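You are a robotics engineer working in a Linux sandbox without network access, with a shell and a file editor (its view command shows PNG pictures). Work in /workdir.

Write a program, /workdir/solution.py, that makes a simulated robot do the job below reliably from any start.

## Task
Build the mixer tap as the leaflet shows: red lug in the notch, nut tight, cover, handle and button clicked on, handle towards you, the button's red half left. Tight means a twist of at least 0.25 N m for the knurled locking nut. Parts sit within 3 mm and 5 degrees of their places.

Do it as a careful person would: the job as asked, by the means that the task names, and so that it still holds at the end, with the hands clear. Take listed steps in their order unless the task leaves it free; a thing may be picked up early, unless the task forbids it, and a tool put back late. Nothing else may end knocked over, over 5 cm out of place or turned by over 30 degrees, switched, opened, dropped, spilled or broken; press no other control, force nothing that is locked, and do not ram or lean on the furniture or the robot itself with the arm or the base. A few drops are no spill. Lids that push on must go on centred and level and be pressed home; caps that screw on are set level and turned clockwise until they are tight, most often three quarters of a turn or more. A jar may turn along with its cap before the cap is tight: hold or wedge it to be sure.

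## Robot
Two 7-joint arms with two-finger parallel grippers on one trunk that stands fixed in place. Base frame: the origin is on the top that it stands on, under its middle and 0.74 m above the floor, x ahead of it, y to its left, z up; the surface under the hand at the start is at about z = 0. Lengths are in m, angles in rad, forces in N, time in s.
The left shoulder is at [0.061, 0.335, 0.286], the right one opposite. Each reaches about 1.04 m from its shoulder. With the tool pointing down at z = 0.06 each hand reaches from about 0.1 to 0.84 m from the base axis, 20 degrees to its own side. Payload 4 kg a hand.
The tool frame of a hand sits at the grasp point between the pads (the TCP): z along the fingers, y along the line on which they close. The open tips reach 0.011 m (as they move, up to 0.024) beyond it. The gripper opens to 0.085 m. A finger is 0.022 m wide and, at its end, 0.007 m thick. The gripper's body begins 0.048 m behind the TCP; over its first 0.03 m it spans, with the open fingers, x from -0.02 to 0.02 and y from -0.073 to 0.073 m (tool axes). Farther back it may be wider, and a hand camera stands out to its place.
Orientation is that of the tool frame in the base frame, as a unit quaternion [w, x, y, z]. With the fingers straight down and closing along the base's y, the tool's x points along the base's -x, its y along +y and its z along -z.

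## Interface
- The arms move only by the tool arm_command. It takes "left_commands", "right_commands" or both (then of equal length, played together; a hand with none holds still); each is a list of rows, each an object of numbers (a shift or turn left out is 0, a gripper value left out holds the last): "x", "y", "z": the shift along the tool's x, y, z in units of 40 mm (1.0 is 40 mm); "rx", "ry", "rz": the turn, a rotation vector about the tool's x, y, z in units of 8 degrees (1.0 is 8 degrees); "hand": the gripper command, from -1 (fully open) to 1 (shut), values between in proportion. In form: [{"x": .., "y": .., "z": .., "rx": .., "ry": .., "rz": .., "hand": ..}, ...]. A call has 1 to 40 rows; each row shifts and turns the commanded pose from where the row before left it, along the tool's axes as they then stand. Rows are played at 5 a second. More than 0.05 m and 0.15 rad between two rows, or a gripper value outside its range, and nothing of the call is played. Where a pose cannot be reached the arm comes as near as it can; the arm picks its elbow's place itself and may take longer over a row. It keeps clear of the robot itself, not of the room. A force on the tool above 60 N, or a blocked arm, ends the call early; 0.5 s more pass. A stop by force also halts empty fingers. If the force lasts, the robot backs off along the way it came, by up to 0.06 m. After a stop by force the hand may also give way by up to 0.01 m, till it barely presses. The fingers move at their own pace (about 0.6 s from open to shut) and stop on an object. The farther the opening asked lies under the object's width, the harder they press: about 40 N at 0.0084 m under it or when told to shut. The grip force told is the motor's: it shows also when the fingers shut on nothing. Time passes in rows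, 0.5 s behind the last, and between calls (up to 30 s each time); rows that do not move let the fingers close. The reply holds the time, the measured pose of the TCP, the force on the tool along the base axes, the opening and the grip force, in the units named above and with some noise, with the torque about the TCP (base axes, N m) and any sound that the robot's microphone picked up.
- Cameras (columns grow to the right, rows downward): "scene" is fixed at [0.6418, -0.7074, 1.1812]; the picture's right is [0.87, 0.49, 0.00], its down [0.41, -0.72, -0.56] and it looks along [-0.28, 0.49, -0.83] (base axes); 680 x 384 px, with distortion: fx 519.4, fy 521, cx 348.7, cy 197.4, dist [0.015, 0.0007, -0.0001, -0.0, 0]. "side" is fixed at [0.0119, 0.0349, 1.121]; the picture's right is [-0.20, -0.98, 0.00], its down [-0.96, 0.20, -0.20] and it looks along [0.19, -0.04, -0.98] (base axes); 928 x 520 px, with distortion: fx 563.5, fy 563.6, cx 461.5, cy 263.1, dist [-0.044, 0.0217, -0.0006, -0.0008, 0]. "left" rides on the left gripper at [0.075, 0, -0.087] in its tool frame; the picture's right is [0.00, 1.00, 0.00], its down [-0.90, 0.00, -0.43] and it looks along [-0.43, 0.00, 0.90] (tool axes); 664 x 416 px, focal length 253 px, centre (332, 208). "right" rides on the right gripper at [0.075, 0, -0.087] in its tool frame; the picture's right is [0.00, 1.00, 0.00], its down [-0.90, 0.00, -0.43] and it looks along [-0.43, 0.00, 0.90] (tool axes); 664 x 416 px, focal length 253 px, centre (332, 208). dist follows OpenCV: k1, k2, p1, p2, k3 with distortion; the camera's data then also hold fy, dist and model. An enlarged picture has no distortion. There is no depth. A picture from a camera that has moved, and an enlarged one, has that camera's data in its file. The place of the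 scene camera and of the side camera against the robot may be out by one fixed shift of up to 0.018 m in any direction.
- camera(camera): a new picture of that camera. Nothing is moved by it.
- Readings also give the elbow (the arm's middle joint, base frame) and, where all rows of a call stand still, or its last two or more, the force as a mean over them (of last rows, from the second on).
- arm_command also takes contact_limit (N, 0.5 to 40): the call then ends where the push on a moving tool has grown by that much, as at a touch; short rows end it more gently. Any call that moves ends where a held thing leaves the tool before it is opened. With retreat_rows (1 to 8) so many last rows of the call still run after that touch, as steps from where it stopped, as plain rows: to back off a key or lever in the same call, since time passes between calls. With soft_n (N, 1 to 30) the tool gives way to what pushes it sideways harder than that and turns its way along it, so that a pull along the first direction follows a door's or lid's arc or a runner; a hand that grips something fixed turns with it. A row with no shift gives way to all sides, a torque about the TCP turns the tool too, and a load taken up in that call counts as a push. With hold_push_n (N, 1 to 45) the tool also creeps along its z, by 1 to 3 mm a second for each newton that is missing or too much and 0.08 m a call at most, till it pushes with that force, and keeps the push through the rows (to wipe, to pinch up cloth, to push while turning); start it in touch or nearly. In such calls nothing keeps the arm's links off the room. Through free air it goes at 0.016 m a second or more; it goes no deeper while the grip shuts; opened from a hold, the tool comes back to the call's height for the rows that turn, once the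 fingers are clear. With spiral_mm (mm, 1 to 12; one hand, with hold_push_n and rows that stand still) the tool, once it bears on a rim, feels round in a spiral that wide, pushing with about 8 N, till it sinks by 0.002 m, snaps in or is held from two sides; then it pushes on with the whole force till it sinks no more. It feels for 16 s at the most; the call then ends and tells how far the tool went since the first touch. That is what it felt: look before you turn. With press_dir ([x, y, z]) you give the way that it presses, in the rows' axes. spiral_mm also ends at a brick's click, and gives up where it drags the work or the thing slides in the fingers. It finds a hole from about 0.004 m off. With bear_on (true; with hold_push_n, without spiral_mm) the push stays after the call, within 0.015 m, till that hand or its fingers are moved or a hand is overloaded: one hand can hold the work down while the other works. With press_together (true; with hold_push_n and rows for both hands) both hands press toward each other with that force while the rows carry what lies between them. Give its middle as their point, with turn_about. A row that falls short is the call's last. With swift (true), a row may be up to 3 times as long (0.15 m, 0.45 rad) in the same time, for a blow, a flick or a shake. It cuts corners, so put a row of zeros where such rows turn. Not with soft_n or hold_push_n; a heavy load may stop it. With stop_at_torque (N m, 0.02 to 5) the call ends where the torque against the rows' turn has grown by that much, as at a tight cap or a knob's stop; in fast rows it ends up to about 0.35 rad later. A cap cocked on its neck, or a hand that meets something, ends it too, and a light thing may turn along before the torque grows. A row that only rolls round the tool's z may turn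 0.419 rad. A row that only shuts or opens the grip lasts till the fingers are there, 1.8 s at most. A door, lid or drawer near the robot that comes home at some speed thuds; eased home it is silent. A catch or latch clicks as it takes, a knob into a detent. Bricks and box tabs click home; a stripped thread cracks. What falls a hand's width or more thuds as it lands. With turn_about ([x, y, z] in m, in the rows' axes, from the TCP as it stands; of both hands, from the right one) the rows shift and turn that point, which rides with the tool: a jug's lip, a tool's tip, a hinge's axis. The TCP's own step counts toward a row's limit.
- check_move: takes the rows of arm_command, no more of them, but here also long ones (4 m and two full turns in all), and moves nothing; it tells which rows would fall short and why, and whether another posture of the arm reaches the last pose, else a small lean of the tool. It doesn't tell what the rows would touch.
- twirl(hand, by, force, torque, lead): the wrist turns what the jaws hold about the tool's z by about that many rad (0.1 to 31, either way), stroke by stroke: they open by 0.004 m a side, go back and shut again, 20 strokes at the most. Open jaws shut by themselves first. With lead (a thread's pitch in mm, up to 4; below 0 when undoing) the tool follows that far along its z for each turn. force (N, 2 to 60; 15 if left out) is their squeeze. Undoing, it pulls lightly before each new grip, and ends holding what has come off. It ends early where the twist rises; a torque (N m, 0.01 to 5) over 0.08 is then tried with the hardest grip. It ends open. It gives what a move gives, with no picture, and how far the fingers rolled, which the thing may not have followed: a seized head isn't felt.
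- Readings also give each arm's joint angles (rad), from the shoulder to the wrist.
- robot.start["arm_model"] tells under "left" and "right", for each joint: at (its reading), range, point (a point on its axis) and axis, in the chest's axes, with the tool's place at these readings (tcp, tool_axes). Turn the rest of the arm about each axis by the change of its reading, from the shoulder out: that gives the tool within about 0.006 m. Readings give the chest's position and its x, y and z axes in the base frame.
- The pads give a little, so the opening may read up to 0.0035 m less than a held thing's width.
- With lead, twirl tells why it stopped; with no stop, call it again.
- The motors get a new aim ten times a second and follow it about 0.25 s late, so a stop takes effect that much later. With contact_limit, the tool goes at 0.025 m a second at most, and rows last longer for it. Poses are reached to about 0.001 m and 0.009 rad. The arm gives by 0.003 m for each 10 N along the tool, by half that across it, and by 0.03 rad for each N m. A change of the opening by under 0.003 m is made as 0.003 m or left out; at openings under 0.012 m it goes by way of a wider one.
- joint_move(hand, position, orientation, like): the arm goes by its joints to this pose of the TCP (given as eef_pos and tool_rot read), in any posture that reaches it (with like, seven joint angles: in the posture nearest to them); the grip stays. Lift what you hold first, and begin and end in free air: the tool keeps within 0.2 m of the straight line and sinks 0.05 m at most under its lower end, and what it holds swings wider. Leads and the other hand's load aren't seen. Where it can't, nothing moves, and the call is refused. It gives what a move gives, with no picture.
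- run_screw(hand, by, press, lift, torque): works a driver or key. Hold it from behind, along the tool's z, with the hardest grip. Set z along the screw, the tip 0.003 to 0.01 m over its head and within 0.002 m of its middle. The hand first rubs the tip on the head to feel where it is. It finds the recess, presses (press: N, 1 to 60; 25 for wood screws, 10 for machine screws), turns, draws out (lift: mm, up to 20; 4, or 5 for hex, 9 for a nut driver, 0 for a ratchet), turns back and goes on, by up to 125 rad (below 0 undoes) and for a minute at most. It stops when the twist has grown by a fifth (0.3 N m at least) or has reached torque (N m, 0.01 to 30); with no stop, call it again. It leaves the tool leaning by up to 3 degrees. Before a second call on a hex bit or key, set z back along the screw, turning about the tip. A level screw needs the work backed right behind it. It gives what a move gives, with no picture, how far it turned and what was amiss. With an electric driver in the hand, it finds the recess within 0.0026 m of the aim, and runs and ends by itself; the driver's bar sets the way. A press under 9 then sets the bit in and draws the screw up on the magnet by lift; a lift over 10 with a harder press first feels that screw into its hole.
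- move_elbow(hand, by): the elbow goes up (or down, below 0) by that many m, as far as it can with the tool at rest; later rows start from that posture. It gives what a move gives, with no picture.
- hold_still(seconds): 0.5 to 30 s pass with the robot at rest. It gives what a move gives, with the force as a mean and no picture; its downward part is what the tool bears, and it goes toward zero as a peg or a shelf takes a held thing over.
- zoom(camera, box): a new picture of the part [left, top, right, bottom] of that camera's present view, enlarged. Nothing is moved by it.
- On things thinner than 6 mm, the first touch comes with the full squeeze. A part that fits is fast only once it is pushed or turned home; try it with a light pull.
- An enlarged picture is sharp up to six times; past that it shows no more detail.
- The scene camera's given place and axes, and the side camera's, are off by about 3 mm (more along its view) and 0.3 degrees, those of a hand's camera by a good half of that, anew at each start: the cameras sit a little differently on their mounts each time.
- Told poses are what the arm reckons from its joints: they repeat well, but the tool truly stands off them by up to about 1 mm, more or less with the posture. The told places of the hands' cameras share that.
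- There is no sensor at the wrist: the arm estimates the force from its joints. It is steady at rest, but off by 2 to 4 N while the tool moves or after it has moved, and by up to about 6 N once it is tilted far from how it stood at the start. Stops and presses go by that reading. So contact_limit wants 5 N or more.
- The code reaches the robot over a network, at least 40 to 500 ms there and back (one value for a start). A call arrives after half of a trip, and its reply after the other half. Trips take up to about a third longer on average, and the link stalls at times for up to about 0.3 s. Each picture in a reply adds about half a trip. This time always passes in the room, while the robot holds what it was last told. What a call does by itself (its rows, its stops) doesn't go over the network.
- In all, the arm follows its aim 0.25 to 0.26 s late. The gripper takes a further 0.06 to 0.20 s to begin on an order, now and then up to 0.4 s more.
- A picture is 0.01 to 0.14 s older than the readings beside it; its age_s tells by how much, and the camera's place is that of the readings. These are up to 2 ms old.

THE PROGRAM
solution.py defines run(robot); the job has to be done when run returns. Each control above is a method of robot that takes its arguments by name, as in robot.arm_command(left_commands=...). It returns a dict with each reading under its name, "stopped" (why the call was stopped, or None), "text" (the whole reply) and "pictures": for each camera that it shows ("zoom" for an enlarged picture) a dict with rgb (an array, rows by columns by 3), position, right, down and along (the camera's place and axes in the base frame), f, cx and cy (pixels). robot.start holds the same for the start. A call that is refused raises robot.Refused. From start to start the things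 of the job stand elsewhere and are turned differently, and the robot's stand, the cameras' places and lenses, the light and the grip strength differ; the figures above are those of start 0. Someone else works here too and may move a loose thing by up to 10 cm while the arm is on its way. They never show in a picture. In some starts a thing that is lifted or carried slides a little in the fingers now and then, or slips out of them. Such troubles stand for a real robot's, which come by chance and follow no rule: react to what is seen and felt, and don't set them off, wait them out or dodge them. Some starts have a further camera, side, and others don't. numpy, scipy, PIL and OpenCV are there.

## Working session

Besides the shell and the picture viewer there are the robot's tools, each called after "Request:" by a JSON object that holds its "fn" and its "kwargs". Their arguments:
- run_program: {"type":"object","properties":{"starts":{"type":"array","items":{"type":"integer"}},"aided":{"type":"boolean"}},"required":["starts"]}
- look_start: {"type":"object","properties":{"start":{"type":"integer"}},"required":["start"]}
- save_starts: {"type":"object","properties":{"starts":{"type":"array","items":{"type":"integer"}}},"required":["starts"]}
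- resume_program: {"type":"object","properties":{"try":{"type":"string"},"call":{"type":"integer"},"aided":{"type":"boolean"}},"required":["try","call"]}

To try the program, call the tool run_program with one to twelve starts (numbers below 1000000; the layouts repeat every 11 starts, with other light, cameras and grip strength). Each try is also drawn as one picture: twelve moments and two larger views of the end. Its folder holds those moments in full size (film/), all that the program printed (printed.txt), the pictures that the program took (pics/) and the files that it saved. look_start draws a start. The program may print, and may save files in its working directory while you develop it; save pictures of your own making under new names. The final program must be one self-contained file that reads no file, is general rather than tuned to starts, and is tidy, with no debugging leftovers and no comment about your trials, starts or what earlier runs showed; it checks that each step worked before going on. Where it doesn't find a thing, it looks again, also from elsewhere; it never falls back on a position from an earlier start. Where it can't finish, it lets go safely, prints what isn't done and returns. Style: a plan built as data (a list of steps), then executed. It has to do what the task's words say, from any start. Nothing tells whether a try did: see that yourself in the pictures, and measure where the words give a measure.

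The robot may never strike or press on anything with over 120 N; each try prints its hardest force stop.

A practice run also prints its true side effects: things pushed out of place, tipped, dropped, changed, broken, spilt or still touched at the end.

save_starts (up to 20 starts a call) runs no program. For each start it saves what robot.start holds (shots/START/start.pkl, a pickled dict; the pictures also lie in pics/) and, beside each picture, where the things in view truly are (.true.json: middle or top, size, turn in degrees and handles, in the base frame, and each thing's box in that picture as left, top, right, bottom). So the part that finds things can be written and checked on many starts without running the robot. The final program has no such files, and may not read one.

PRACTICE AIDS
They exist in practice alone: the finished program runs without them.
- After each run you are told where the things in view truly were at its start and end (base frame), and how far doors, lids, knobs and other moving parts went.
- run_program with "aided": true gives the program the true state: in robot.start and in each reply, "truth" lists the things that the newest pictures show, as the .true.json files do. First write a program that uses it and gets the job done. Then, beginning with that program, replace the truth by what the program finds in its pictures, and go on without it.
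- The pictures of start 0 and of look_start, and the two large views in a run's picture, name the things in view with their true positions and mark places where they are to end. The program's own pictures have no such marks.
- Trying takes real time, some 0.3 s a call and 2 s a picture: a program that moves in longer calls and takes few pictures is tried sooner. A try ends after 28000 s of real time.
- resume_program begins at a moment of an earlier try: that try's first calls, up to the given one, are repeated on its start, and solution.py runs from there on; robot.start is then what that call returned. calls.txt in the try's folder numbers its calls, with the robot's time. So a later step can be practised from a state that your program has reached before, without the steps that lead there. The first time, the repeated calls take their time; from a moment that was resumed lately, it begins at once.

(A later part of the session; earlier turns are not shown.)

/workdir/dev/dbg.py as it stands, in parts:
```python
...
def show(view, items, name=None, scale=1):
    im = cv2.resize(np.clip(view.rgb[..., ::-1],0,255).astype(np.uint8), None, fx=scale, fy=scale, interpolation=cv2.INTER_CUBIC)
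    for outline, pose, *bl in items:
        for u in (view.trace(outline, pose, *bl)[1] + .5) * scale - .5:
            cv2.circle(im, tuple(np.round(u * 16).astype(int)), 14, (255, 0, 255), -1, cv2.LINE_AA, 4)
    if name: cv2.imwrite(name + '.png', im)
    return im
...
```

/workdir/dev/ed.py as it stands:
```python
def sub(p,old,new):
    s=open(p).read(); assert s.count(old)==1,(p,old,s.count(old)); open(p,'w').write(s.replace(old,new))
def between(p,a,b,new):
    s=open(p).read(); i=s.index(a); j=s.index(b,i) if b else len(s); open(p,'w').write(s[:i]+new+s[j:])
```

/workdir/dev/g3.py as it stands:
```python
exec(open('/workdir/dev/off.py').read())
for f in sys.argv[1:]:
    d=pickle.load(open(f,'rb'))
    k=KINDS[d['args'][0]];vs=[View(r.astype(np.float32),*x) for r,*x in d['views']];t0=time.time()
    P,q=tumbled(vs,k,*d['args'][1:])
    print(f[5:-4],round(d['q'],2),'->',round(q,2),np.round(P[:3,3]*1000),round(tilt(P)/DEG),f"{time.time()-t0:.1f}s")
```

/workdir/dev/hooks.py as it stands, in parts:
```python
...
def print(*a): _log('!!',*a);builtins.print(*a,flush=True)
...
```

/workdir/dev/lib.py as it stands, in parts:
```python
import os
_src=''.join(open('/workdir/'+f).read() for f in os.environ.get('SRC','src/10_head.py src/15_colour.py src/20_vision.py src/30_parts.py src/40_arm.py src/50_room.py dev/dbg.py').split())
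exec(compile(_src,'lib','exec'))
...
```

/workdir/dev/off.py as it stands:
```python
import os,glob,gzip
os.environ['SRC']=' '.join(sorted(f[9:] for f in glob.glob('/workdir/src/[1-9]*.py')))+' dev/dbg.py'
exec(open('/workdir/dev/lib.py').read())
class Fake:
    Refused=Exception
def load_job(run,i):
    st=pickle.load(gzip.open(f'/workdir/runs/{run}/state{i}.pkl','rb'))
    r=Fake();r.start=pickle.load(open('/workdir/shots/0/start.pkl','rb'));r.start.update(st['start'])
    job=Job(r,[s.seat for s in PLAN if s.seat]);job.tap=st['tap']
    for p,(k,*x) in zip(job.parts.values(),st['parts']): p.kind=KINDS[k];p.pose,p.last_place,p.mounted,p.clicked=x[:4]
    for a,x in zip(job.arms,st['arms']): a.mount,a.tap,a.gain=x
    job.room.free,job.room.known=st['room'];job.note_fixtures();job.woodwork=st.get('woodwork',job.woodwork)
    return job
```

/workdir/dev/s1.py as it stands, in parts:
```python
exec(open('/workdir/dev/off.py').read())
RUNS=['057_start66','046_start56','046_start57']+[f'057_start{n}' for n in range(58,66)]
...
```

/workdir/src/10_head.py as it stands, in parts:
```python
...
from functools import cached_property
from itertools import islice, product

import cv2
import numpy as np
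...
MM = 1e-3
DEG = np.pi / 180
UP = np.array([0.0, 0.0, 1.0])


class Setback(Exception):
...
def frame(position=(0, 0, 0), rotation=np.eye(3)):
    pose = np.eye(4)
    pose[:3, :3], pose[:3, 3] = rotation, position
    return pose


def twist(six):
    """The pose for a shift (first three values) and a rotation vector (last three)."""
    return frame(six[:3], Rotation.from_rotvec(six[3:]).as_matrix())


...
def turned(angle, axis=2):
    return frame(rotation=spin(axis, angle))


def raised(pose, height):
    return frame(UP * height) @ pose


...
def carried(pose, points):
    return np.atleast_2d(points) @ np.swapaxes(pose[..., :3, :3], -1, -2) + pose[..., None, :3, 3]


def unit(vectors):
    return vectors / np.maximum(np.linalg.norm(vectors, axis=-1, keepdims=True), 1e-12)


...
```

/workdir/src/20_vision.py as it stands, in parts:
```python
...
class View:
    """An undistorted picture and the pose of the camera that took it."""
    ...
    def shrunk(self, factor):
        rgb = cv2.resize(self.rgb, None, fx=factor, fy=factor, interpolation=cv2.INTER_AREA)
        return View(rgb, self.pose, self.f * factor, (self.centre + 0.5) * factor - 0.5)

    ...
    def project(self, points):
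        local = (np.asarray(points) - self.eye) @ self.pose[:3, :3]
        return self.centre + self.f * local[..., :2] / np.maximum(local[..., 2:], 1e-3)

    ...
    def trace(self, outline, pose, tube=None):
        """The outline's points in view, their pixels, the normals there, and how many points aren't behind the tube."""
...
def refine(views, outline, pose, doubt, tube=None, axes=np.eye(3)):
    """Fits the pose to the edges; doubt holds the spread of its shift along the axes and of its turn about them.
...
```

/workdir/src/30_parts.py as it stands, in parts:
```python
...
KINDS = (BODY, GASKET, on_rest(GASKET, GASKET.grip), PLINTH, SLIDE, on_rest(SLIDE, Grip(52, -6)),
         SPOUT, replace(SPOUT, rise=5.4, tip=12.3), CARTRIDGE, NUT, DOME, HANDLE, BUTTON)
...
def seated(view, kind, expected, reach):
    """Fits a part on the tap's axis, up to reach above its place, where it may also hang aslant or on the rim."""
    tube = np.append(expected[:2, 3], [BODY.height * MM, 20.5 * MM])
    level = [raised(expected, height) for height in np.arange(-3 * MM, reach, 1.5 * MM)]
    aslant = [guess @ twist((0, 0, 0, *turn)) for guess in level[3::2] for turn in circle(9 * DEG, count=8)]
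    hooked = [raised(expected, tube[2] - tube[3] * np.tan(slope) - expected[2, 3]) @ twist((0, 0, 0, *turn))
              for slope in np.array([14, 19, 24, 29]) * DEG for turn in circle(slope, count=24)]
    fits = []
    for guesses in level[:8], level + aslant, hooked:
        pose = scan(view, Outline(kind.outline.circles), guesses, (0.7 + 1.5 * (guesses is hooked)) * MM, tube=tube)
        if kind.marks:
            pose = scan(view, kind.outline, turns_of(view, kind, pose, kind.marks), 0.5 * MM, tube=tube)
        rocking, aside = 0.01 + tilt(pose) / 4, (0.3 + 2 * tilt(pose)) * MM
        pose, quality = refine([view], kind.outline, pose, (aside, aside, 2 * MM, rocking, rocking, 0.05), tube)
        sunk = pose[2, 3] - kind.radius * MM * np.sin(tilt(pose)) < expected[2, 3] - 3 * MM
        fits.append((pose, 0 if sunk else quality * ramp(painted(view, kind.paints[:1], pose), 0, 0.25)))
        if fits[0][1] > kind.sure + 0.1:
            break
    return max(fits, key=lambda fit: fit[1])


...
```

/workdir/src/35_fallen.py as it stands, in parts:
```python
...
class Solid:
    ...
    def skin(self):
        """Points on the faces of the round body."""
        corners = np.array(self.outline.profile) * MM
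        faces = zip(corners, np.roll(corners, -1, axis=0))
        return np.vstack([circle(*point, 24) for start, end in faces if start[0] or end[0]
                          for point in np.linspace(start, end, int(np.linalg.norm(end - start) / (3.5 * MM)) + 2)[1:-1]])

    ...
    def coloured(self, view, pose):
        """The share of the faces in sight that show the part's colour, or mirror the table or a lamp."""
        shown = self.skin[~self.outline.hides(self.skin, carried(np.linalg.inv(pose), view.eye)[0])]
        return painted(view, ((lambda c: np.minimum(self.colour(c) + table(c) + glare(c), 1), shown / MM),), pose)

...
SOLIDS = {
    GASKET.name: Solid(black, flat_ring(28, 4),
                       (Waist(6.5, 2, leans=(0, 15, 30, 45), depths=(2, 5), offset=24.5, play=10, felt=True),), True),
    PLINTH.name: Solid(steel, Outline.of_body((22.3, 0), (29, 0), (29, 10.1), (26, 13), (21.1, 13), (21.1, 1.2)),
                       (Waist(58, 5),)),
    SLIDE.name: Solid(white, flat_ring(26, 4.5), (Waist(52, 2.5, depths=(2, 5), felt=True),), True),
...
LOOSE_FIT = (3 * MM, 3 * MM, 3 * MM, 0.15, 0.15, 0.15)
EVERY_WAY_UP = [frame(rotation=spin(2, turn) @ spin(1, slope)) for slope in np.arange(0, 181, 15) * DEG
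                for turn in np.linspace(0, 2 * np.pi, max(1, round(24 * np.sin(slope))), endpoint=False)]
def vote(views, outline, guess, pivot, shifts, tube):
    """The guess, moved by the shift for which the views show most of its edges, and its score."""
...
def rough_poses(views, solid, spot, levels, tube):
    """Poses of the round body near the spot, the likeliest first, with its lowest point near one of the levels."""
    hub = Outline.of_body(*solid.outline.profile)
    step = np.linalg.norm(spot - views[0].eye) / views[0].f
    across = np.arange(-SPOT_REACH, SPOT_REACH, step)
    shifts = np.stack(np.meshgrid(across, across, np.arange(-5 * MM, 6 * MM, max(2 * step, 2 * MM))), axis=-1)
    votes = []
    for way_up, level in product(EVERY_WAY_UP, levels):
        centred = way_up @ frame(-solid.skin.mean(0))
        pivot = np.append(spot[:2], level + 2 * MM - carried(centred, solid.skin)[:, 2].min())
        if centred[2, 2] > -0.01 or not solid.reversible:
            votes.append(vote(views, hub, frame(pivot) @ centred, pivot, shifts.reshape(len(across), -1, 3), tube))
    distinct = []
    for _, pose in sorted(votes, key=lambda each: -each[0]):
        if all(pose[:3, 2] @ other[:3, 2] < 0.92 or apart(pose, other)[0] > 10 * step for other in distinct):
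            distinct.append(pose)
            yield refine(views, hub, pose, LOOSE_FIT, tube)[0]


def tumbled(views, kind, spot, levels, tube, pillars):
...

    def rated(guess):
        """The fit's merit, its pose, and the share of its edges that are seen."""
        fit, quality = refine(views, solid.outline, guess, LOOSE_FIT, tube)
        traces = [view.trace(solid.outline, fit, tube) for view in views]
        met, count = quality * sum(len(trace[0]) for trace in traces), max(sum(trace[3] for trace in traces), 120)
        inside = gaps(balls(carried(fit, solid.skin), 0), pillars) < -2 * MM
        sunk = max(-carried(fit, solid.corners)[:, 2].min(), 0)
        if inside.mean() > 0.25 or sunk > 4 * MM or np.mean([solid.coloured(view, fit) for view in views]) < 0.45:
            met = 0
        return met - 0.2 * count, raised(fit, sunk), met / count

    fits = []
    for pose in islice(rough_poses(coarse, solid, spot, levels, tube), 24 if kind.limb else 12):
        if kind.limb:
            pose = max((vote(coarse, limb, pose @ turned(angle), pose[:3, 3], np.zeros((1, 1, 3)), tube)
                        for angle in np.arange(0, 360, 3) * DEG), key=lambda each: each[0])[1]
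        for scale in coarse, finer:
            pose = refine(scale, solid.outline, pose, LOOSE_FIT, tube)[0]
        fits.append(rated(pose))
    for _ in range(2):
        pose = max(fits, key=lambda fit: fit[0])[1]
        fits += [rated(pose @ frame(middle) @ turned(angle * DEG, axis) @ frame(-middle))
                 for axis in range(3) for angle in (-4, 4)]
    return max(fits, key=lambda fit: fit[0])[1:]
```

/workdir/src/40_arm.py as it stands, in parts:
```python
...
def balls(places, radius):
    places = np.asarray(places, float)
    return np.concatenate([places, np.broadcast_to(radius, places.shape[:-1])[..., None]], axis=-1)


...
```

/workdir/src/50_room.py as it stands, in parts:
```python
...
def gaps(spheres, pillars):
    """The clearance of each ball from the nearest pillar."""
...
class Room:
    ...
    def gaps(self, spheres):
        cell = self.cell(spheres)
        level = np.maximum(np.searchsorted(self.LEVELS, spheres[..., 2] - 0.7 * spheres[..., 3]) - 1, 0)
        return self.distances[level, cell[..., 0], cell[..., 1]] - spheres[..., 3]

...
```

View /workdir/my/m.png

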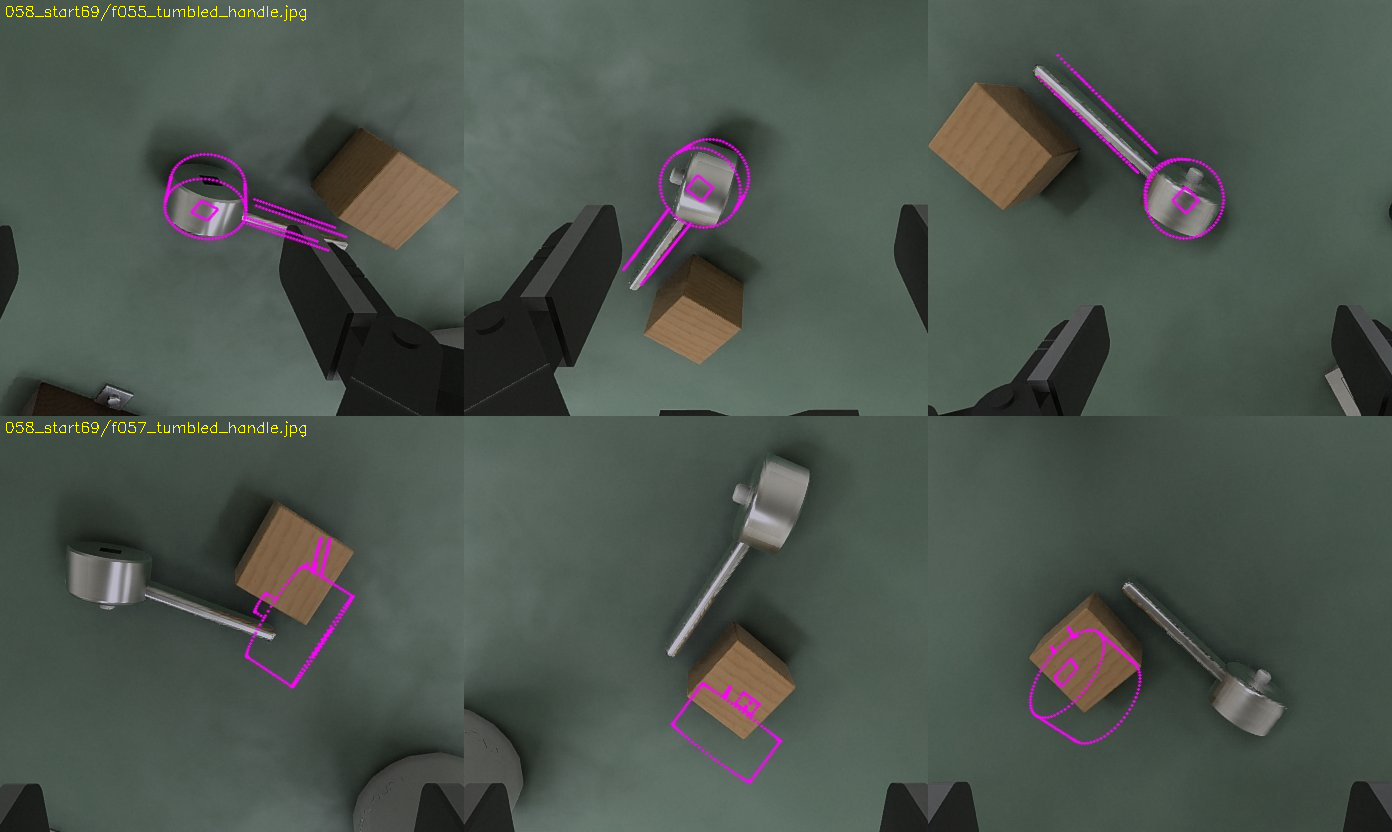

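```bash
cd /workdir && sed -n '/^class View/,/^def refine/p' src/20_vision.py | head -150; cat > dev/g4.py <<'E'
exec(open('/workdir/dev/off.py').read())
d=pickle.load(open(sys.argv[1],'rb'))
kind=KINDS[d['args'][0]];views=[View(r.astype(np.float32),*x) for r,*x in d['views']];spot,levels,tube,pillars=d['args'][1:]
solid, size = SOLIDS[kind.name], np.hypot(kind.radius, kind.height / 2) * MM
coarse, finer = ([view.shrunk(min(1, pixels / size * np.linalg.norm(spot - view.eye) / view.f)) for view in views] for pixels in (26, 52))
limb = replace(solid.outline, circles=solid.outline.circles[:1])
for i,pose in enumerate(islice(rough_poses(coarse, solid, spot, levels, tube), 60)):
    s=f"{i} {np.round(carried(pose,solid.skin.mean(0))[0]*1000)} z {np.round(pose[:3,2],2)}"
    pose = max((vote(coarse, limb, pose @ turned(angle), pose[:3, 3], np.zeros((1, 1, 3)), tube) for angle in np.arange(0, 360, 3) * DEG), key=lambda each: each[0])[1]
    for scale in coarse,finer,views: pose,q=refine(scale,solid.outline,pose,LOOSE_FIT,tube)
    print(s,'->',np.round(carried(pose,solid.skin.mean(0))[0]*1000),np.round(pose[:3,2],2),np.round(pose[:3,0],1),round(q,2))
E
python3 dev/g4.py runs/058_start69/f055*.pkl
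```

```text
class View:
    """An undistorted picture and the pose of the camera that took it."""

    def __init__(self, rgb, pose, f, centre):
        self.rgb, self.pose, self.f, self.centre = rgb, pose, f, np.array(centre, float)
        self.eye, self.size = pose[:3, 3], np.array(rgb.shape[1::-1])

    @classmethod
    def of(cls, picture, mount, gain):
        axes = Rotation.from_matrix(np.column_stack([picture[key] for key in ("right", "down", "along")]))
        pose = frame(picture["position"], axes.as_matrix()) @ twist(mount)
        return cls((picture["rgb"] * gain).astype(np.float32), pose, picture["f"], (picture["cx"], picture["cy"]))

    @classmethod
    def from_above(cls, views, pixel=MM):
        """Joins pictures from one place into one that looks straight down, where level circles are round."""
        eye = views[0].eye
        half = int(1.3 * eye[2] / pixel)
        whole = cls(np.zeros((2 * half, 2 * half, 3), np.float32), hands_down(eye, 0), eye[2] / pixel, (half, half))
        for view in views:
            warp = view.lens @ view.pose[:3, :3].T @ whole.pose[:3, :3] @ np.linalg.inv(whole.lens)
            cv2.warpPerspective(view.rgb, warp, whole.rgb.shape[:2], whole.rgb,
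                                cv2.INTER_LINEAR | cv2.WARP_INVERSE_MAP, cv2.BORDER_TRANSPARENT)
        return whole

    def shrunk(self, factor):
        rgb = cv2.resize(self.rgb, None, fx=factor, fy=factor, interpolation=cv2.INTER_AREA)
        return View(rgb, self.pose, self.f * factor, (self.centre + 0.5) * factor - 0.5)

    @property
    def lens(self):
        return np.array([[self.f, 0, self.centre[0]], [0, self.f, self.centre[1]], [0, 0, 1]])

    def project(self, points):
        local = (np.asarray(points) - self.eye) @ self.pose[:3, :3]
        return self.centre + self.f * local[..., :2] / np.maximum(local[..., 2:], 1e-3)

    def ray(self, pixels):
        flat = (np.asarray(pixels, float) - self.centre) / self.f
        return np.concatenate([flat, np.ones(flat.shape[:-1] + (1,))], axis=-1) @ self.pose[:3, :3].T

    def on_level(self, pixels, height):
        rays = self.ray(pixels)
        return self.eye + rays * (height - self.eye[2]) / rays[..., 2:]

    def holds(self, pixels, margin=2):
        return np.all((pixels >= margin) & (pixels < self.size - margin), axis=-1)

    def sample(self, image, pixels):
        flat = np.asarray(pixels, np.float32).reshape(-1, np.shape(pixels)[-2], 2)
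        values = cv2.remap(image, flat, None, cv2.INTER_LINEAR)
        return values.reshape(np.shape(pixels)[:-1] + image.shape[2:])

    def colours(self, points):
        return self.sample(self.smooth, self.project(points))

    @cached_property
    def smooth(self):
        return cv2.GaussianBlur(self.rgb, (0, 0), 1.0)

    @cached_property
    def bare(self):
        return table(self.smooth)

    @cached_property
    def slopes(self):
        """The colour gradients along the columns and rows, in units of the picture's grain."""
        level = np.sqrt(self.smooth + 8)
        across, down = cv2.Sobel(level, cv2.CV_32F, 1, 0), cv2.Sobel(level, cv2.CV_32F, 0, 1)
        size = np.sqrt((across ** 2 + down ** 2).sum(-1))
        grain = max(np.percentile(size[size > 0], 35), 0.1)
        return across / grain, down / grain

    @cached_property
    def directions(self):
        """Cosine and sine of twice the edge direction, fading to zero where there is no edge."""
        across, down = self.slopes
        xx, yy, xy = (across ** 2).sum(-1), (down ** 2).sum(-1), (across * down).sum(-1)
        return cv2.GaussianBlur(np.dstack([xx - yy, 2 * xy]) / (xx + yy + 16)[..., None], (0, 0), 0.8)

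    def passes(self, points, tube):
        """Whether the lines of sight to the points miss an upright tube, given as x, y, top and radius."""
        rays = self.eye - points
        below = (tube[2] - points[:, 2]) / rays[:, 2]
        nearest = np.clip(((tube[:2] - points[:, :2]) * rays[:, :2]).sum(1) / (rays[:, :2] ** 2).sum(1), 0, below)
        return (below < 0) | (np.linalg.norm((points + nearest[:, None] * rays)[:, :2] - tube[:2], axis=1) > tube[3])

    def trace(self, outline, pose, tube=None):
        """The outline's points in view, their pixels, the normals there, and how many points aren't behind the tube."""
        points, tangents = outline.seen_from(np.linalg.solve(pose, np.append(self.eye, 1))[:3])
        points = carried(pose, points)
        pixels = self.project(points)
        along = unit(self.project(points + tangents @ pose[:3, :3].T * 1e-4) - pixels)
        unhidden = np.ones(len(points), bool) if tube is None else self.passes(points, tube)
        shown = self.holds(pixels) & unhidden
        return points[shown], pixels[shown], along[shown, ::-1] * [1, -1], unhidden.sum()

    def agreement(self, pixels, normals, span):
        """How well edges with these normals meet the picture's, summed, for each shift of up to span pixels."""
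        padded = cv2.copyMakeBorder(self.directions, *[span + 1] * 4, cv2.BORDER_CONSTANT)
        windows = np.lib.stride_tricks.sliding_window_view(padded[1:, 1:], (2 * span + 1,) * 2, axis=(0, 1))
        doubled = np.column_stack([normals[:, 0] ** 2 - normals[:, 1] ** 2, 2 * normals[:, 0] * normals[:, 1]])
        score = np.zeros(windows.shape[3:], np.float32)
        for (column, row), (cosine, sine) in zip(np.round(pixels).astype(int).tolist(), doubled.tolist()):
            score += cosine * windows[row, column, 0] + sine * windows[row, column, 1]
        return score

    def nearest_edges(self, pixels, normals, span):
        """For each pixel, the offset along its normal to the likeliest edge, and the trust in it (0 to 1)."""
        steps = np.arange(-span - 0.5, span + 1, 0.5)
        probes = pixels[:, None] + steps[:, None] * normals[:, None]
        across, down = (self.sample(slope, probes) for slope in self.slopes)
        nx, ny = normals[:, None, :1], normals[:, None, 1:]
        strength = np.linalg.norm(across * nx + down * ny, axis=-1)
        sideways = np.linalg.norm(down * nx - across * ny, axis=-1)
        before, middle, after = strength[:, :-2], strength[:, 1:-1], strength[:, 2:]
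        trust = (middle >= before) * (middle > after) * middle ** 2 / (middle ** 2 + 4 * sideways[:, 1:-1] ** 2 + 9)
        best = np.arange(len(pixels)), np.argmax(trust * np.exp(-0.5 * (steps[1:-1] / span) ** 2), axis=1)
        bend = np.minimum(before[best] - 2 * middle[best] + after[best], -1e-6)
        return steps[1:-1][best[1]] + np.clip(0.25 * (before[best] - after[best]) / bend, -0.5, 0.5), trust[best]


def scan(view, outline, guesses, reach, level=True, tube=None):
    """The guess, shifted by up to reach across the line of sight (or on its level), that best meets the edges."""
    span = int(np.ceil(reach * view.f / np.linalg.norm(guesses[0][:3, 3] - view.eye)))
    best = (-np.inf, guesses[0])
    for guess in guesses:
        points, pixels, normals, count = view.trace(outline, guess, tube)
        if len(points) < 10:
            continue
        _, top, _, where = cv2.minMaxLoc(view.agreement(pixels, normals, span) / count)
        if top > best[0]:
            middle = points.mean(0)
            pixel = view.project(middle) + np.array(where) - span
            moved = (view.on_level(pixel, middle[2]) if level
                     else view.eye + view.ray(pixel) * ((middle - view.eye) @ view.pose[:3, 2]))
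            best = (top, frame(moved - middle) @ guess)
    return best[1]


def refine(views, outline, pose, doubt, tube=None, axes=np.eye(3)):
0 [ 302. -375.   14.] z [-0.44 -0.06 -0.9 ] -> [ 301. -376.   12.] [-0.42 -0.13 -0.9 ] [-0.9 -0.1  0.4] 0.27
1 [ 303. -375.   18.] z [-0.31  0.41 -0.85] -> [ 303. -376.   18.] [-0.29  0.37 -0.88] [-0.9 -0.3  0.2] 0.28
2 [ 303. -377.   17.] z [-0.57 -0.39 -0.72] -> [ 303. -377.   17.] [-0.57 -0.37 -0.73] [-0.8 -0.   0.6] 0.23
3 [ 309. -376.   11.] z [ 0.28 -0.13 -0.95] -> [ 308. -376.   12.] [ 0.22 -0.13 -0.97] [-1.  -0.1 -0.2] 0.25
4 [ 306. -375.   22.] z [ 0.47 -0.03  0.88] -> [ 306. -374.   23.] [ 0.47 -0.16  0.87] [-0.9  0.1  0.5] 0.23
5 [ 303. -374.   18.] z [-0.27  0.96 -0.06] -> [ 304. -374.   18.] [-0.28  0.96 -0.06] [-0.9 -0.3 -0.2] 0.32
6 [ 300. -375.   16.] z [0.12 0.06 0.99] -> [ 299. -375.   15.] [0.12 0.07 0.99] [-1.  -0.2  0.1] 0.25
7 [ 304. -373.   15.] z [0.53 0.43 0.73] -> [ 304. -372.   14.] [0.53 0.5  0.69] [-0.8 -0.   0.6] 0.19
8 [ 303. -375.   21.] z [-0.86 -0.06 -0.51] -> [ 302. -375.   20.] [-0.88 -0.16 -0.46] [-0.5  0.1  0.9] 0.21
9 [ 303. -375.   17.] z [ 0.14 -0.53 -0.84] -> [ 302. -375.   18.] [ 0.13 -0.53 -0.84] [-1.  -0.  -0.1] 0.31
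10 [ 304. -373.   17.] z [ 0.46 -0.48  0.75] -> [ 303. -374.   15.] [ 0.45 -0.49  0.74] [-0.8  0.1  0.6] 0.25
11 [ 304. -376.   18.] z [ 0.26 -0.97  0.03] -> [ 304. -375.   17.] [ 0.25 -0.97  0.02] [-0.6 -0.2 -0.8] 0.3
12 [ 306. -375.   25.] z [ 0.19 -0.26  0.95] -> [ 306. -376.   26.] [ 0.17 -0.3   0.94] [-1.  -0.   0.2] 0.2
13 [ 305. -376.   16.] z [-0.57  0.08  0.82] -> [ 305. -375.   15.] [-0.58  0.07  0.81] [-0.8 -0.2 -0.6] 0.26
14 [ 302. -376.   27.] z [-0.01  0.57  0.82] -> [ 302. -376.   27.] [-0.03  0.58  0.82] [-1.  -0.2  0.1] 0.25
15 [ 303. -372.   14.] z [ 0.29  0.4  -0.87] -> [ 301. -372.   15.] [ 0.24  0.4  -0.89] [-0.9 -0.3 -0.4] 0.24
16 [ 303. -377.   18.] z [-0.03 -0.27 -0.96] -> [ 299. -375.   13.] [-0.06 -0.27 -0.96] [-1.  -0.   0.1] 0.33
17 [ 304. -375.   21.] z [0.89 0.09 0.45] -> [ 304. -374.   21.] [0.87 0.23 0.44] [-0.5  0.1  0.9] 0.23
18 [ 308. -376.   15.] z [ 0.66 -0.15 -0.73] -> [ 307. -376.   13.] [ 0.65 -0.13 -0.75] [-0.7 -0.3 -0.6] 0.24
19 [ 303. -377.   23.] z [-0.23 -0.64 -0.73] -> [ 305. -377.   23.] [-0.18 -0.62 -0.76] [-1.  -0.   0.2] 0.27
20 [ 307. -375.   25.] z [-0.46 -0.04 -0.89] -> [ 307. -375.   25.] [-0.44 -0.01 -0.9 ] [-0.9 -0.1  0.4] 0.25
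21 [ 300. -375.   19.] z [-0.74 -0.57 -0.36] -> [ 301. -375.   19.] [-0.74 -0.57 -0.36] [-0.6  0.3  0.8] 0.21
22 [ 300. -375.   18.] z [-0.63 -0.33  0.71] -> [ 300. -375.   18.] [-0.65 -0.29  0.71] [-0.7 -0.1 -0.7] 0.24
23 [ 301. -375.   21.] z [ 0.69  0.3  -0.66] -> [ 301. -376.   20.] [ 0.7   0.27 -0.66] [-0.6 -0.3 -0.7] 0.22
24 [ 305. -374.   27.] z [0.58 0.06 0.81] -> [ 305. -374.   27.] [0.61 0.05 0.79] [-0.8  0.1  0.6] 0.22
25 [ 306. -376.   26.] z [-0.08  0.36 -0.93] -> [ 307. -375.   27.] [-0.02  0.35 -0.94] [-1.  -0.1 -0. ] 0.32
26 [ 307. -376.   27.] z [ 0.44 -0.35 -0.83] -> [ 307. -376.   27.] [ 0.43 -0.36 -0.83] [-0.9 -0.1 -0.4] 0.22
27 [ 302. -373.   19.] z [0.76 0.53 0.37] -> [ 302. -373.   21.] [0.77 0.49 0.41] [-0.5  0.   0.9] 0.2
28 [ 307. -374.   23.] z [0.3  0.83 0.47] -> [ 307. -373.   22.] [0.26 0.85 0.47] [-0.8 -0.1  0.6] 0.22
29 [ 307. -374.   26.] z [-0.32  0.92 -0.23] -> [ 307. -374.   25.] [-0.3   0.92 -0.24] [-0.9 -0.4 -0.2] 0.35
30 [ 280. -393.   51.] z [ 0.28 -0.12 -0.95] -> [ 280. -394.   51.] [ 0.28 -0.15 -0.95] [-1.   0.  -0.3] 0.22
31 [ 303. -367.   37.] z [ 0.55  0.24 -0.8 ] -> [ 304. -368.   36.] [ 0.58  0.15 -0.8 ] [-0.8 -0.3 -0.6] 0.21
32 [ 305. -374.   16.] z [-0.78  0.31 -0.55] -> [ 305. -374.   16.] [-0.78  0.32 -0.55] [-0.6 -0.   0.8] 0.18
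33 [ 306. -374.   32.] z [ 0.21 -0.97  0.07] -> [ 305. -374.   32.] [ 0.18 -0.98  0.05] [-0.6 -0.2 -0.7] 0.23
34 [ 305. -375.   29.] z [-0.45  0.38  0.81] -> [ 306. -375.   29.] [-0.43  0.41  0.81] [-0.9 -0.3 -0.3] 0.26
35 [ 305. -369.   28.] z [-0.34  0.02  0.94] -> [ 304. -370.   27.] [-0.37  0.05  0.93] [-0.9 -0.1 -0.4] 0.27
36 [ 299. -376.   18.] z [-0.97 -0.24 -0.04] -> [ 299. -376.   18.] [-0.98 -0.21 -0.04] [-0.1  0.2  1. ] 0.18
37 [ 306. -374.   26.] z [-0.16 -0.14 -0.98] -> [ 306. -376.   25.] [-0.2  -0.16 -0.97] [-1.  -0.1  0.2] 0.22
38 [ 306. -375.   27.] z [ 0.25  0.47 -0.85] -> [ 306. -376.   28.] [ 0.26  0.45 -0.85] [-0.9 -0.2 -0.4] 0.26
39 [ 300. -375.   19.] z [-0.87 -0.06  0.5 ] -> [ 301. -375.   19.] [-0.89 -0.07  0.46] [-0.4 -0.4 -0.8] 0.23
40 [ 308. -377.   16.] z [-0.58  0.42  0.7 ] -> [ 308. -377.   16.] [-0.59  0.41  0.69] [-0.8 -0.2 -0.6] 0.22
41 [ 312. -375.   15.] z [-0.22  0.72  0.65] -> [ 311. -376.   15.] [-0.26  0.74  0.62] [-1.  -0.2 -0.2] 0.23
42 [ 304. -377.   30.] z [-0.68 -0.34  0.65] -> [ 304. -377.   31.] [-0.68 -0.36  0.64] [-0.7 -0.  -0.7] 0.26
43 [ 303. -375.   15.] z [-0.38  0.68 -0.63] -> [ 303. -375.   15.] [-0.36  0.69 -0.63] [-0.9 -0.3  0.2] 0.26
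44 [ 266. -403.   21.] z [ 0.8  -0.02 -0.59] -> [ 268. -402.   24.] [ 0.81 -0.09 -0.58] [-0.6 -0.3 -0.8] 0.22
45 [ 274. -394.   46.] z [-0.28 -0.08 -0.96] -> [ 274. -396.   45.] [-0.27 -0.2  -0.94] [-0.9  0.3  0.2] 0.21
46 [ 306. -374.   22.] z [-0.29 -0.93 -0.24] -> [ 305. -374.   20.] [-0.24 -0.94 -0.26] [-1.   0.2  0.2] 0.25
47 [ 277. -393.   51.] z [-0.19  0.04  0.98] -> [ 276. -392.   51.] [-0.16  0.04  0.99] [-1.   0.2 -0.2] 0.19
48 [ 306. -374.   21.] z [ 0.46  0.72 -0.52] -> [ 306. -373.   21.] [ 0.43  0.74 -0.52] [-0.7 -0.1 -0.7] 0.21
49 [ 311. -372.   17.] z [-0.69 -0.72 -0.09] -> [ 312. -372.   17.] [-0.63 -0.77 -0.12] [-0.3  0.4 -0.8] 0.18
50 [ 301. -367.   38.] z [ 0.45 -0.54  0.71] -> [ 301. -366.   39.] [ 0.45 -0.57  0.69] [-0.8  0.2  0.6] 0.21
51 [ 297. -367.   34.] z [-0.88 -0.35 -0.32] -> [ 297. -366.   36.] [-0.87 -0.31 -0.39] [-0.4  0.1  0.9] 0.18
52 [ 303. -376.   20.] z [-0.14 -0.61  0.78] -> [ 301. -377.   20.] [-0.1  -0.57  0.81] [-1.  -0.1 -0.2] 0.27
53 [ 303. -375.   18.] z [ 0.96 -0.17 -0.2 ] -> [ 304. -375.   16.] [ 0.98 -0.11 -0.18] [ 0.1 -0.3  0.9] 0.18
54 [ 308. -381.   26.] z [ 0.31 -0.83  0.47] -> [ 307. -381.   23.] [ 0.32 -0.83  0.45] [-0.6 -0.5 -0.6] 0.18
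55 [ 303. -364.   39.] z [-0.88 -0.42  0.22] -> [ 302. -364.   37.] [-0.88 -0.42  0.23] [-0.4  0.2 -0.9] 0.17
56 [ 301. -369.   26.] z [-0.4   0.53 -0.74] -> [ 300. -369.   27.] [-0.42  0.51 -0.75] [-0.9 -0.4  0.3] 0.24
57 [ 276. -378.   54.] z [ 0.18 -0.96  0.23] -> [ 276. -379.   54.] [ 0.17 -0.95  0.25] [-0.6 -0.3 -0.7] 0.23
58 [ 310. -370.   22.] z [ 0.68  0.73 -0.01] -> [ 310. -370.   23.] [0.66 0.75 0.03] [-0.5  0.5 -0.7] 0.16
59 [ 305. -376.   35.] z [ 0.38 -0.76 -0.53] -> [ 305. -375.   34.] [ 0.4  -0.74 -0.53] [-0.8 -0.  -0.6] 0.22
```

```bash
cd /workdir && cat > dev/g5.py <<'E'
exec(open('/workdir/dev/off.py').read())
d=pickle.load(open('runs/058_start69/f055_tumbled_handle.pkl','rb'))
kind=KINDS[d['args'][0]];views=[View(r.astype(np.float32),*x) for r,*x in d['views']];spot,levels,tube,pillars=d['args'][1:]
solid=SOLIDS[kind.name];mid=solid.skin.mean(0);rng=np.random.default_rng(0)
z=unit(np.array([-0.3,0.95,0]));x=unit(np.array([-0.95,-0.3,-0.17]));x=unit(x-z*(x@z))
P=frame((0.303,-0.375,0.02),np.column_stack([x,np.cross(z,x),z]))@frame(-mid)
best=refine(views,solid.outline,P,LOOSE_FIT)
for i in range(150):
    r=refine(views,solid.outline,best[0]@frame(mid)@twist(rng.normal(size=6)*[1e-3,1e-3,1e-3,.06,.06,.06])@frame(-mid),LOOSE_FIT)
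    if r[1]>best[1]: best=r
P=best[0];print(best[1],np.round(carried(P,mid)*1000),np.round(P[:3,2],2),np.round(P[:3,0],2),[round(float(solid.coloured(v,P)),2) for v in views])
pickle.dump(P,open('my/P.pkl','wb'))
ims=[]
for v in views:
    c=v.project(carried(P,[0.025,0,0.015])[0]).astype(int);im=show(v,[(solid.outline,P)]);raw=show(v,[])
    cut=lambda a:cv2.resize(cv2.getRectSubPix(a,(220,220),tuple(map(float,c))),None,fx=2,fy=2,interpolation=cv2.INTER_CUBIC)
    ims.append(np.vstack([cut(im),cut(np.clip(raw*1.5,0,255).astype(np.uint8))]))
cv2.imwrite('my/m.png',np.hstack(ims))
E
python3 dev/g5.py; sed -n '/^class Outline/,/^class View/p' src/20_vision.py
```

```text
0.6071961540127404 [[ 299. -374.   19.]] [-0.35  0.94  0.02] [-0.93 -0.34 -0.14] [1.0, 1.0, 1.0]
class Outline:
    """The edges that a thing shows, in its own frame and in mm."""
    circles: tuple = ()     # radius, height and the arc that shows
    rods: tuple = ()        # radius and end points of cylinders, which show their silhouettes
    lines: tuple = ()       # pairs of end points
    profile: tuple = ()     # radius and height of the corners of a round body that hides the edges behind it

    @classmethod
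    def of_body(cls, *profile, rods=(), lines=()):
        """All edges of a round body, to be seen from any side; the profile runs upward on its outer walls."""
        walls = tuple((radius, (0, 0, low), (0, 0, high)) for (radius, low), (next_radius, high) in zip(profile, profile[1:])
                      if radius == next_radius and high > low)
        return cls(tuple((radius, height, ALL) for radius, height in profile if radius), walls + rods, lines, profile)

    @cached_property
    def section(self):
        """The inside of the body, by height and radius, in cells of 0.2 mm."""
        corners = np.round(np.array(self.profile) * 5).astype(np.int32) + (0, 1)
        section = cv2.fillPoly(np.zeros(corners.max(0)[::-1] + 2, np.uint8), [corners], 1)
        return cv2.erode(section, np.ones((5, 5))) > 0

    def hides(self, points, eye):
        sights = (points[:, None] / MM + unit(eye - points)[:, None] * np.arange(0.8, 70, 1.6)[:, None]) * 5
        rows, columns = np.array(self.section.shape) - 1
        return self.section[np.clip(sights[..., 2] + 1.5, 0, rows).astype(int),
                            np.minimum(np.hypot(sights[..., 0], sights[..., 1]) + 0.5, columns).astype(int)].any(1)

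    def seen_from(self, eye):
        """Points on the edges and their tangents, for a camera at eye."""
        points, tangents = [], []
        for radius, height, side in self.circles:
            ring = circle(radius * MM, height * MM, int(np.clip(3.5 * radius, 24, 84)))
            ring = ring[np.sign(side) * (unit(ring[:, :2]) @ unit(eye[:2])) >= abs(side)]
            points.append(ring)
            tangents.append(unit(np.cross(UP, ring)))
        lines = [np.array(line) * MM for line in self.lines]
        for radius, *ends in self.rods:
            ends = np.array(ends) * MM
            axis = unit(ends[1] - ends[0])
            sight = eye - ends[0] - axis * ((eye - ends[0]) @ axis)
            share = radius * MM / np.linalg.norm(sight)
            for sign in (-1, 1) if share < 0.5 else ():
                normal = share * unit(sight) + sign * np.sqrt(1 - share ** 2) * np.cross(axis, unit(sight))
                lines.append(ends + radius * MM * normal)
        for start, end in lines:
            count = int(np.clip(np.linalg.norm(end - start) / MM, 4, 30))
            points.append(np.linspace(start, end, count))
            tangents.append(np.tile(unit(end - start), (count, 1)))
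        points, tangents = np.vstack(points), np.vstack(tangents)
        shown = ~self.hides(points, eye) if self.profile else slice(None)
        return points[shown], tangents[shown]


class View:
```

View /workdir/my/m.png

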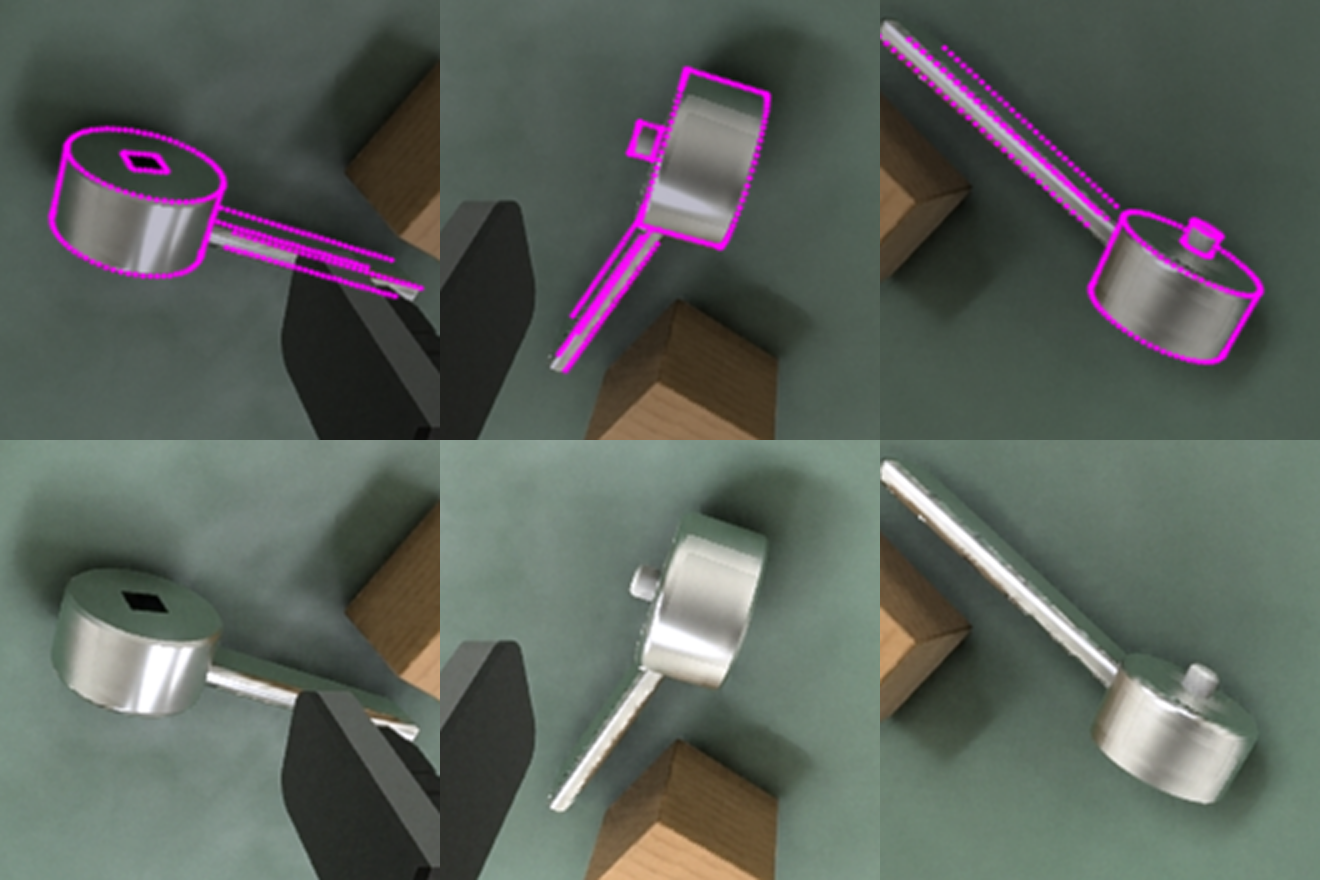

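```bash
cd /workdir && python3 - <<'E'
import sys;sys.path.insert(0,'dev')
from ed import *
s=open('src/35_fallen.py').read()
i=s.index('    def rated(guess):')
s=s[:i]+'''    def rated(guess):
        """The merit of the best fit near the guess, its pose, and the share of its edges that are seen."""
        guess = vote(finer, solid.outline, guess, carried(guess, middle)[0], SMALL_SHIFTS * size, tube)[1]
        fit, quality = refine(views, solid.outline, refine(finer, solid.outline, guess, LOOSE_FIT, tube)[0], LOOSE_FIT, tube)
        traces = [view.trace(solid.outline, fit, tube) for view in views]
        met, count = quality * sum(len(trace[0]) for trace in traces), max(sum(trace[3] for trace in traces), 120)
        inside = gaps(balls(carried(fit, solid.skin), 0), pillars) < -2 * MM
        sunk = max(-carried(fit, solid.corners)[:, 2].min(), 0)
        if inside.mean() > 0.25 or sunk > 4 * MM or np.mean([solid.coloured(view, fit) for view in views]) < 0.45:
            met = 0
        return met - 0.2 * count, raised(fit, sunk), met / count

    fits, nudges = [], [frame(middle) @ turned(angle * DEG, axis) @ frame(-middle) for axis in range(3) for angle in (-5, 5)]
    for pose in islice(rough_poses(coarse, solid, spot, levels, tube), 32 if kind.limb else 12):
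        if kind.limb:
            pose = max((vote(coarse, limb, pose @ turned(angle), pose[:3, 3], np.zeros((1, 1, 3)), tube)
                        for angle in np.arange(0, 360, 3) * DEG), key=first)[1]
        fits.append(rated(refine(coarse, solid.outline, pose, LOOSE_FIT, tube)[0]))
    for count in (6, 3, 1):
        fits = [max([fit] + [rated(fit[1] @ nudge) for nudge in nudges], key=first)
                for fit in sorted(fits, key=first)[-count:]]
    return fits[0][1:]


'''
s=s.replace("EVERY_WAY_UP = [","SMALL_SHIFTS = np.stack(np.meshgrid(*[np.linspace(-0.25, 0.25, 21)] * 3), axis=-1).reshape(21, -1, 3)\nEVERY_WAY_UP = [")
s=s.replace("key=lambda each: -each[0]):","key=first, reverse=True):")
open('src/35_fallen.py','w').write(s)
sub('src/10_head.py',"from itertools import islice, product\n","from itertools import islice, product\nfrom operator import itemgetter\n")
sub('src/10_head.py',"UP = np.array([0.0, 0.0, 1.0])\n","UP = np.array([0.0, 0.0, 1.0])\nfirst, second = itemgetter(0), itemgetter(1)\n")
E
grep -n "first\b\|second\b" src/*.py | grep -v '"""' | cut -c1-160
```

```text
src/10_head.py:20:first, second = itemgetter(0), itemgetter(1)
src/30_parts.py:36:    felt: bool = False                  # a thin part: the tips first touch what it lies on
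src/35_fallen.py:51:        first = np.arange(len(tools)), np.argmax(hand_low > part_low - 5 * MM, axis=1)
src/35_fallen.py:52:        rotations = Rotation.from_rotvec(unit(np.cross(ups[first], UP)) * slopes[first[1]]).as_matrix()
src/35_fallen.py:53:        return np.array([frame(-UP * low, rotation) for low, rotation in zip(np.minimum(hand_low, part_low)[first], rotations)])
src/35_fallen.py:113:    for _, pose in sorted(votes, key=first, reverse=True):
src/35_fallen.py:142:                        for angle in np.arange(0, 360, 3) * DEG), key=first)[1]
src/35_fallen.py:145:        fits = [max([fit] + [rated(fit[1] @ nudge) for nudge in nudges], key=first)
src/35_fallen.py:146:                for fit in sorted(fits, key=first)[-count:]]
src/40_arm.py:158:        for first in range(0, len(rows), 40):
src/40_arm.py:159:            stopped = self.play(rows[first:first + 40])["stopped"]
```

```bash
cd /workdir && sed -i '/^first, second = itemgetter/d' src/10_head.py && sed -i 's/key=first/key=itemgetter(0)/g' src/35_fallen.py && sed -i 's/key=lambda fit: fit\[1\])/key=itemgetter(1))/' src/30_parts.py && L=$(grep -H "tumbled_\(spout\|handle\)" runs/05[3-8]*/log.txt | awk '$4>=0.26 {split($1,a,"log"); print a[1] $2 ".pkl"}'); echo $L | wc -w; export OMP_NUM_THREADS=1; (timeout 570 sh -c "echo $(echo $L) | xargs -n 16 -P 2 python3 -u dev/g3.py") | sort
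```

```text
29
053_start1/f059_tumbled_handle 0.29 -> 0.58 [  76. -130.   27.] 161 51.4s
053_start1/f060_tumbled_handle 0.56 -> 0.59 [  75. -130.   27.] 158 52.2s
053_start1/f065_tumbled_handle 0.56 -> 0.61 [  28. -154.    1.] 2 59.9s
054_start2/f093_tumbled_handle 0.65 -> 0.66 [386. -74.  28.] 175 56.3s
054_start2/f097_tumbled_handle 0.57 -> 0.58 [ 185. -199.    1.] 2 50.5s
054_start3/f063_tumbled_handle 0.4 -> 0.41 [ 271. -152.   49.] 85 44.1s
054_start3/f067_tumbled_handle 0.59 -> 0.6 [ 219. -278.    1.] 1 45.6s
054_start4/f035_tumbled_spout 0.66 -> 0.66 [ 295. -127.    1.] 1 54.2s
054_start4/f071_tumbled_handle 0.54 -> 0.56 [ 157. -302.   20.] 88 83.4s
056_start10/f063_tumbled_spout 0.38 -> 0.48 [ 37. 227.  26.] 89 43.0s
056_start10/f068_tumbled_spout 0.27 -> 0.28 [ 54. 106.  33.] 79 43.0s
056_start10/f069_tumbled_spout 0.31 -> 0.52 [ 37. 227.  26.] 90 46.7s
056_start10/f070_tumbled_spout 0.35 -> 0.35 [493. 196.  26.] 90 47.6s
056_start10/f071_tumbled_spout 0.26 -> 0.26 [287. 235.  86.] 127 53.1s
056_start14/f082_tumbled_handle 0.56 -> 0.6 [ 134. -516.    0.] 1 46.4s
057_start58/f055_tumbled_handle 0.68 -> 0.68 [ 334. -285.    0.] 0 45.5s
058_start69/f055_tumbled_handle 0.34 -> 0.33 [ 301. -380.   28.] 142 47.3s
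058_start69/f056_tumbled_handle 0.26 -> 0.29 [ 207. -159.   56.] 105 62.5s
058_start69/f066_tumbled_handle 0.28 -> 0.31 [ 334. -130.   57.] 149 71.6s
```

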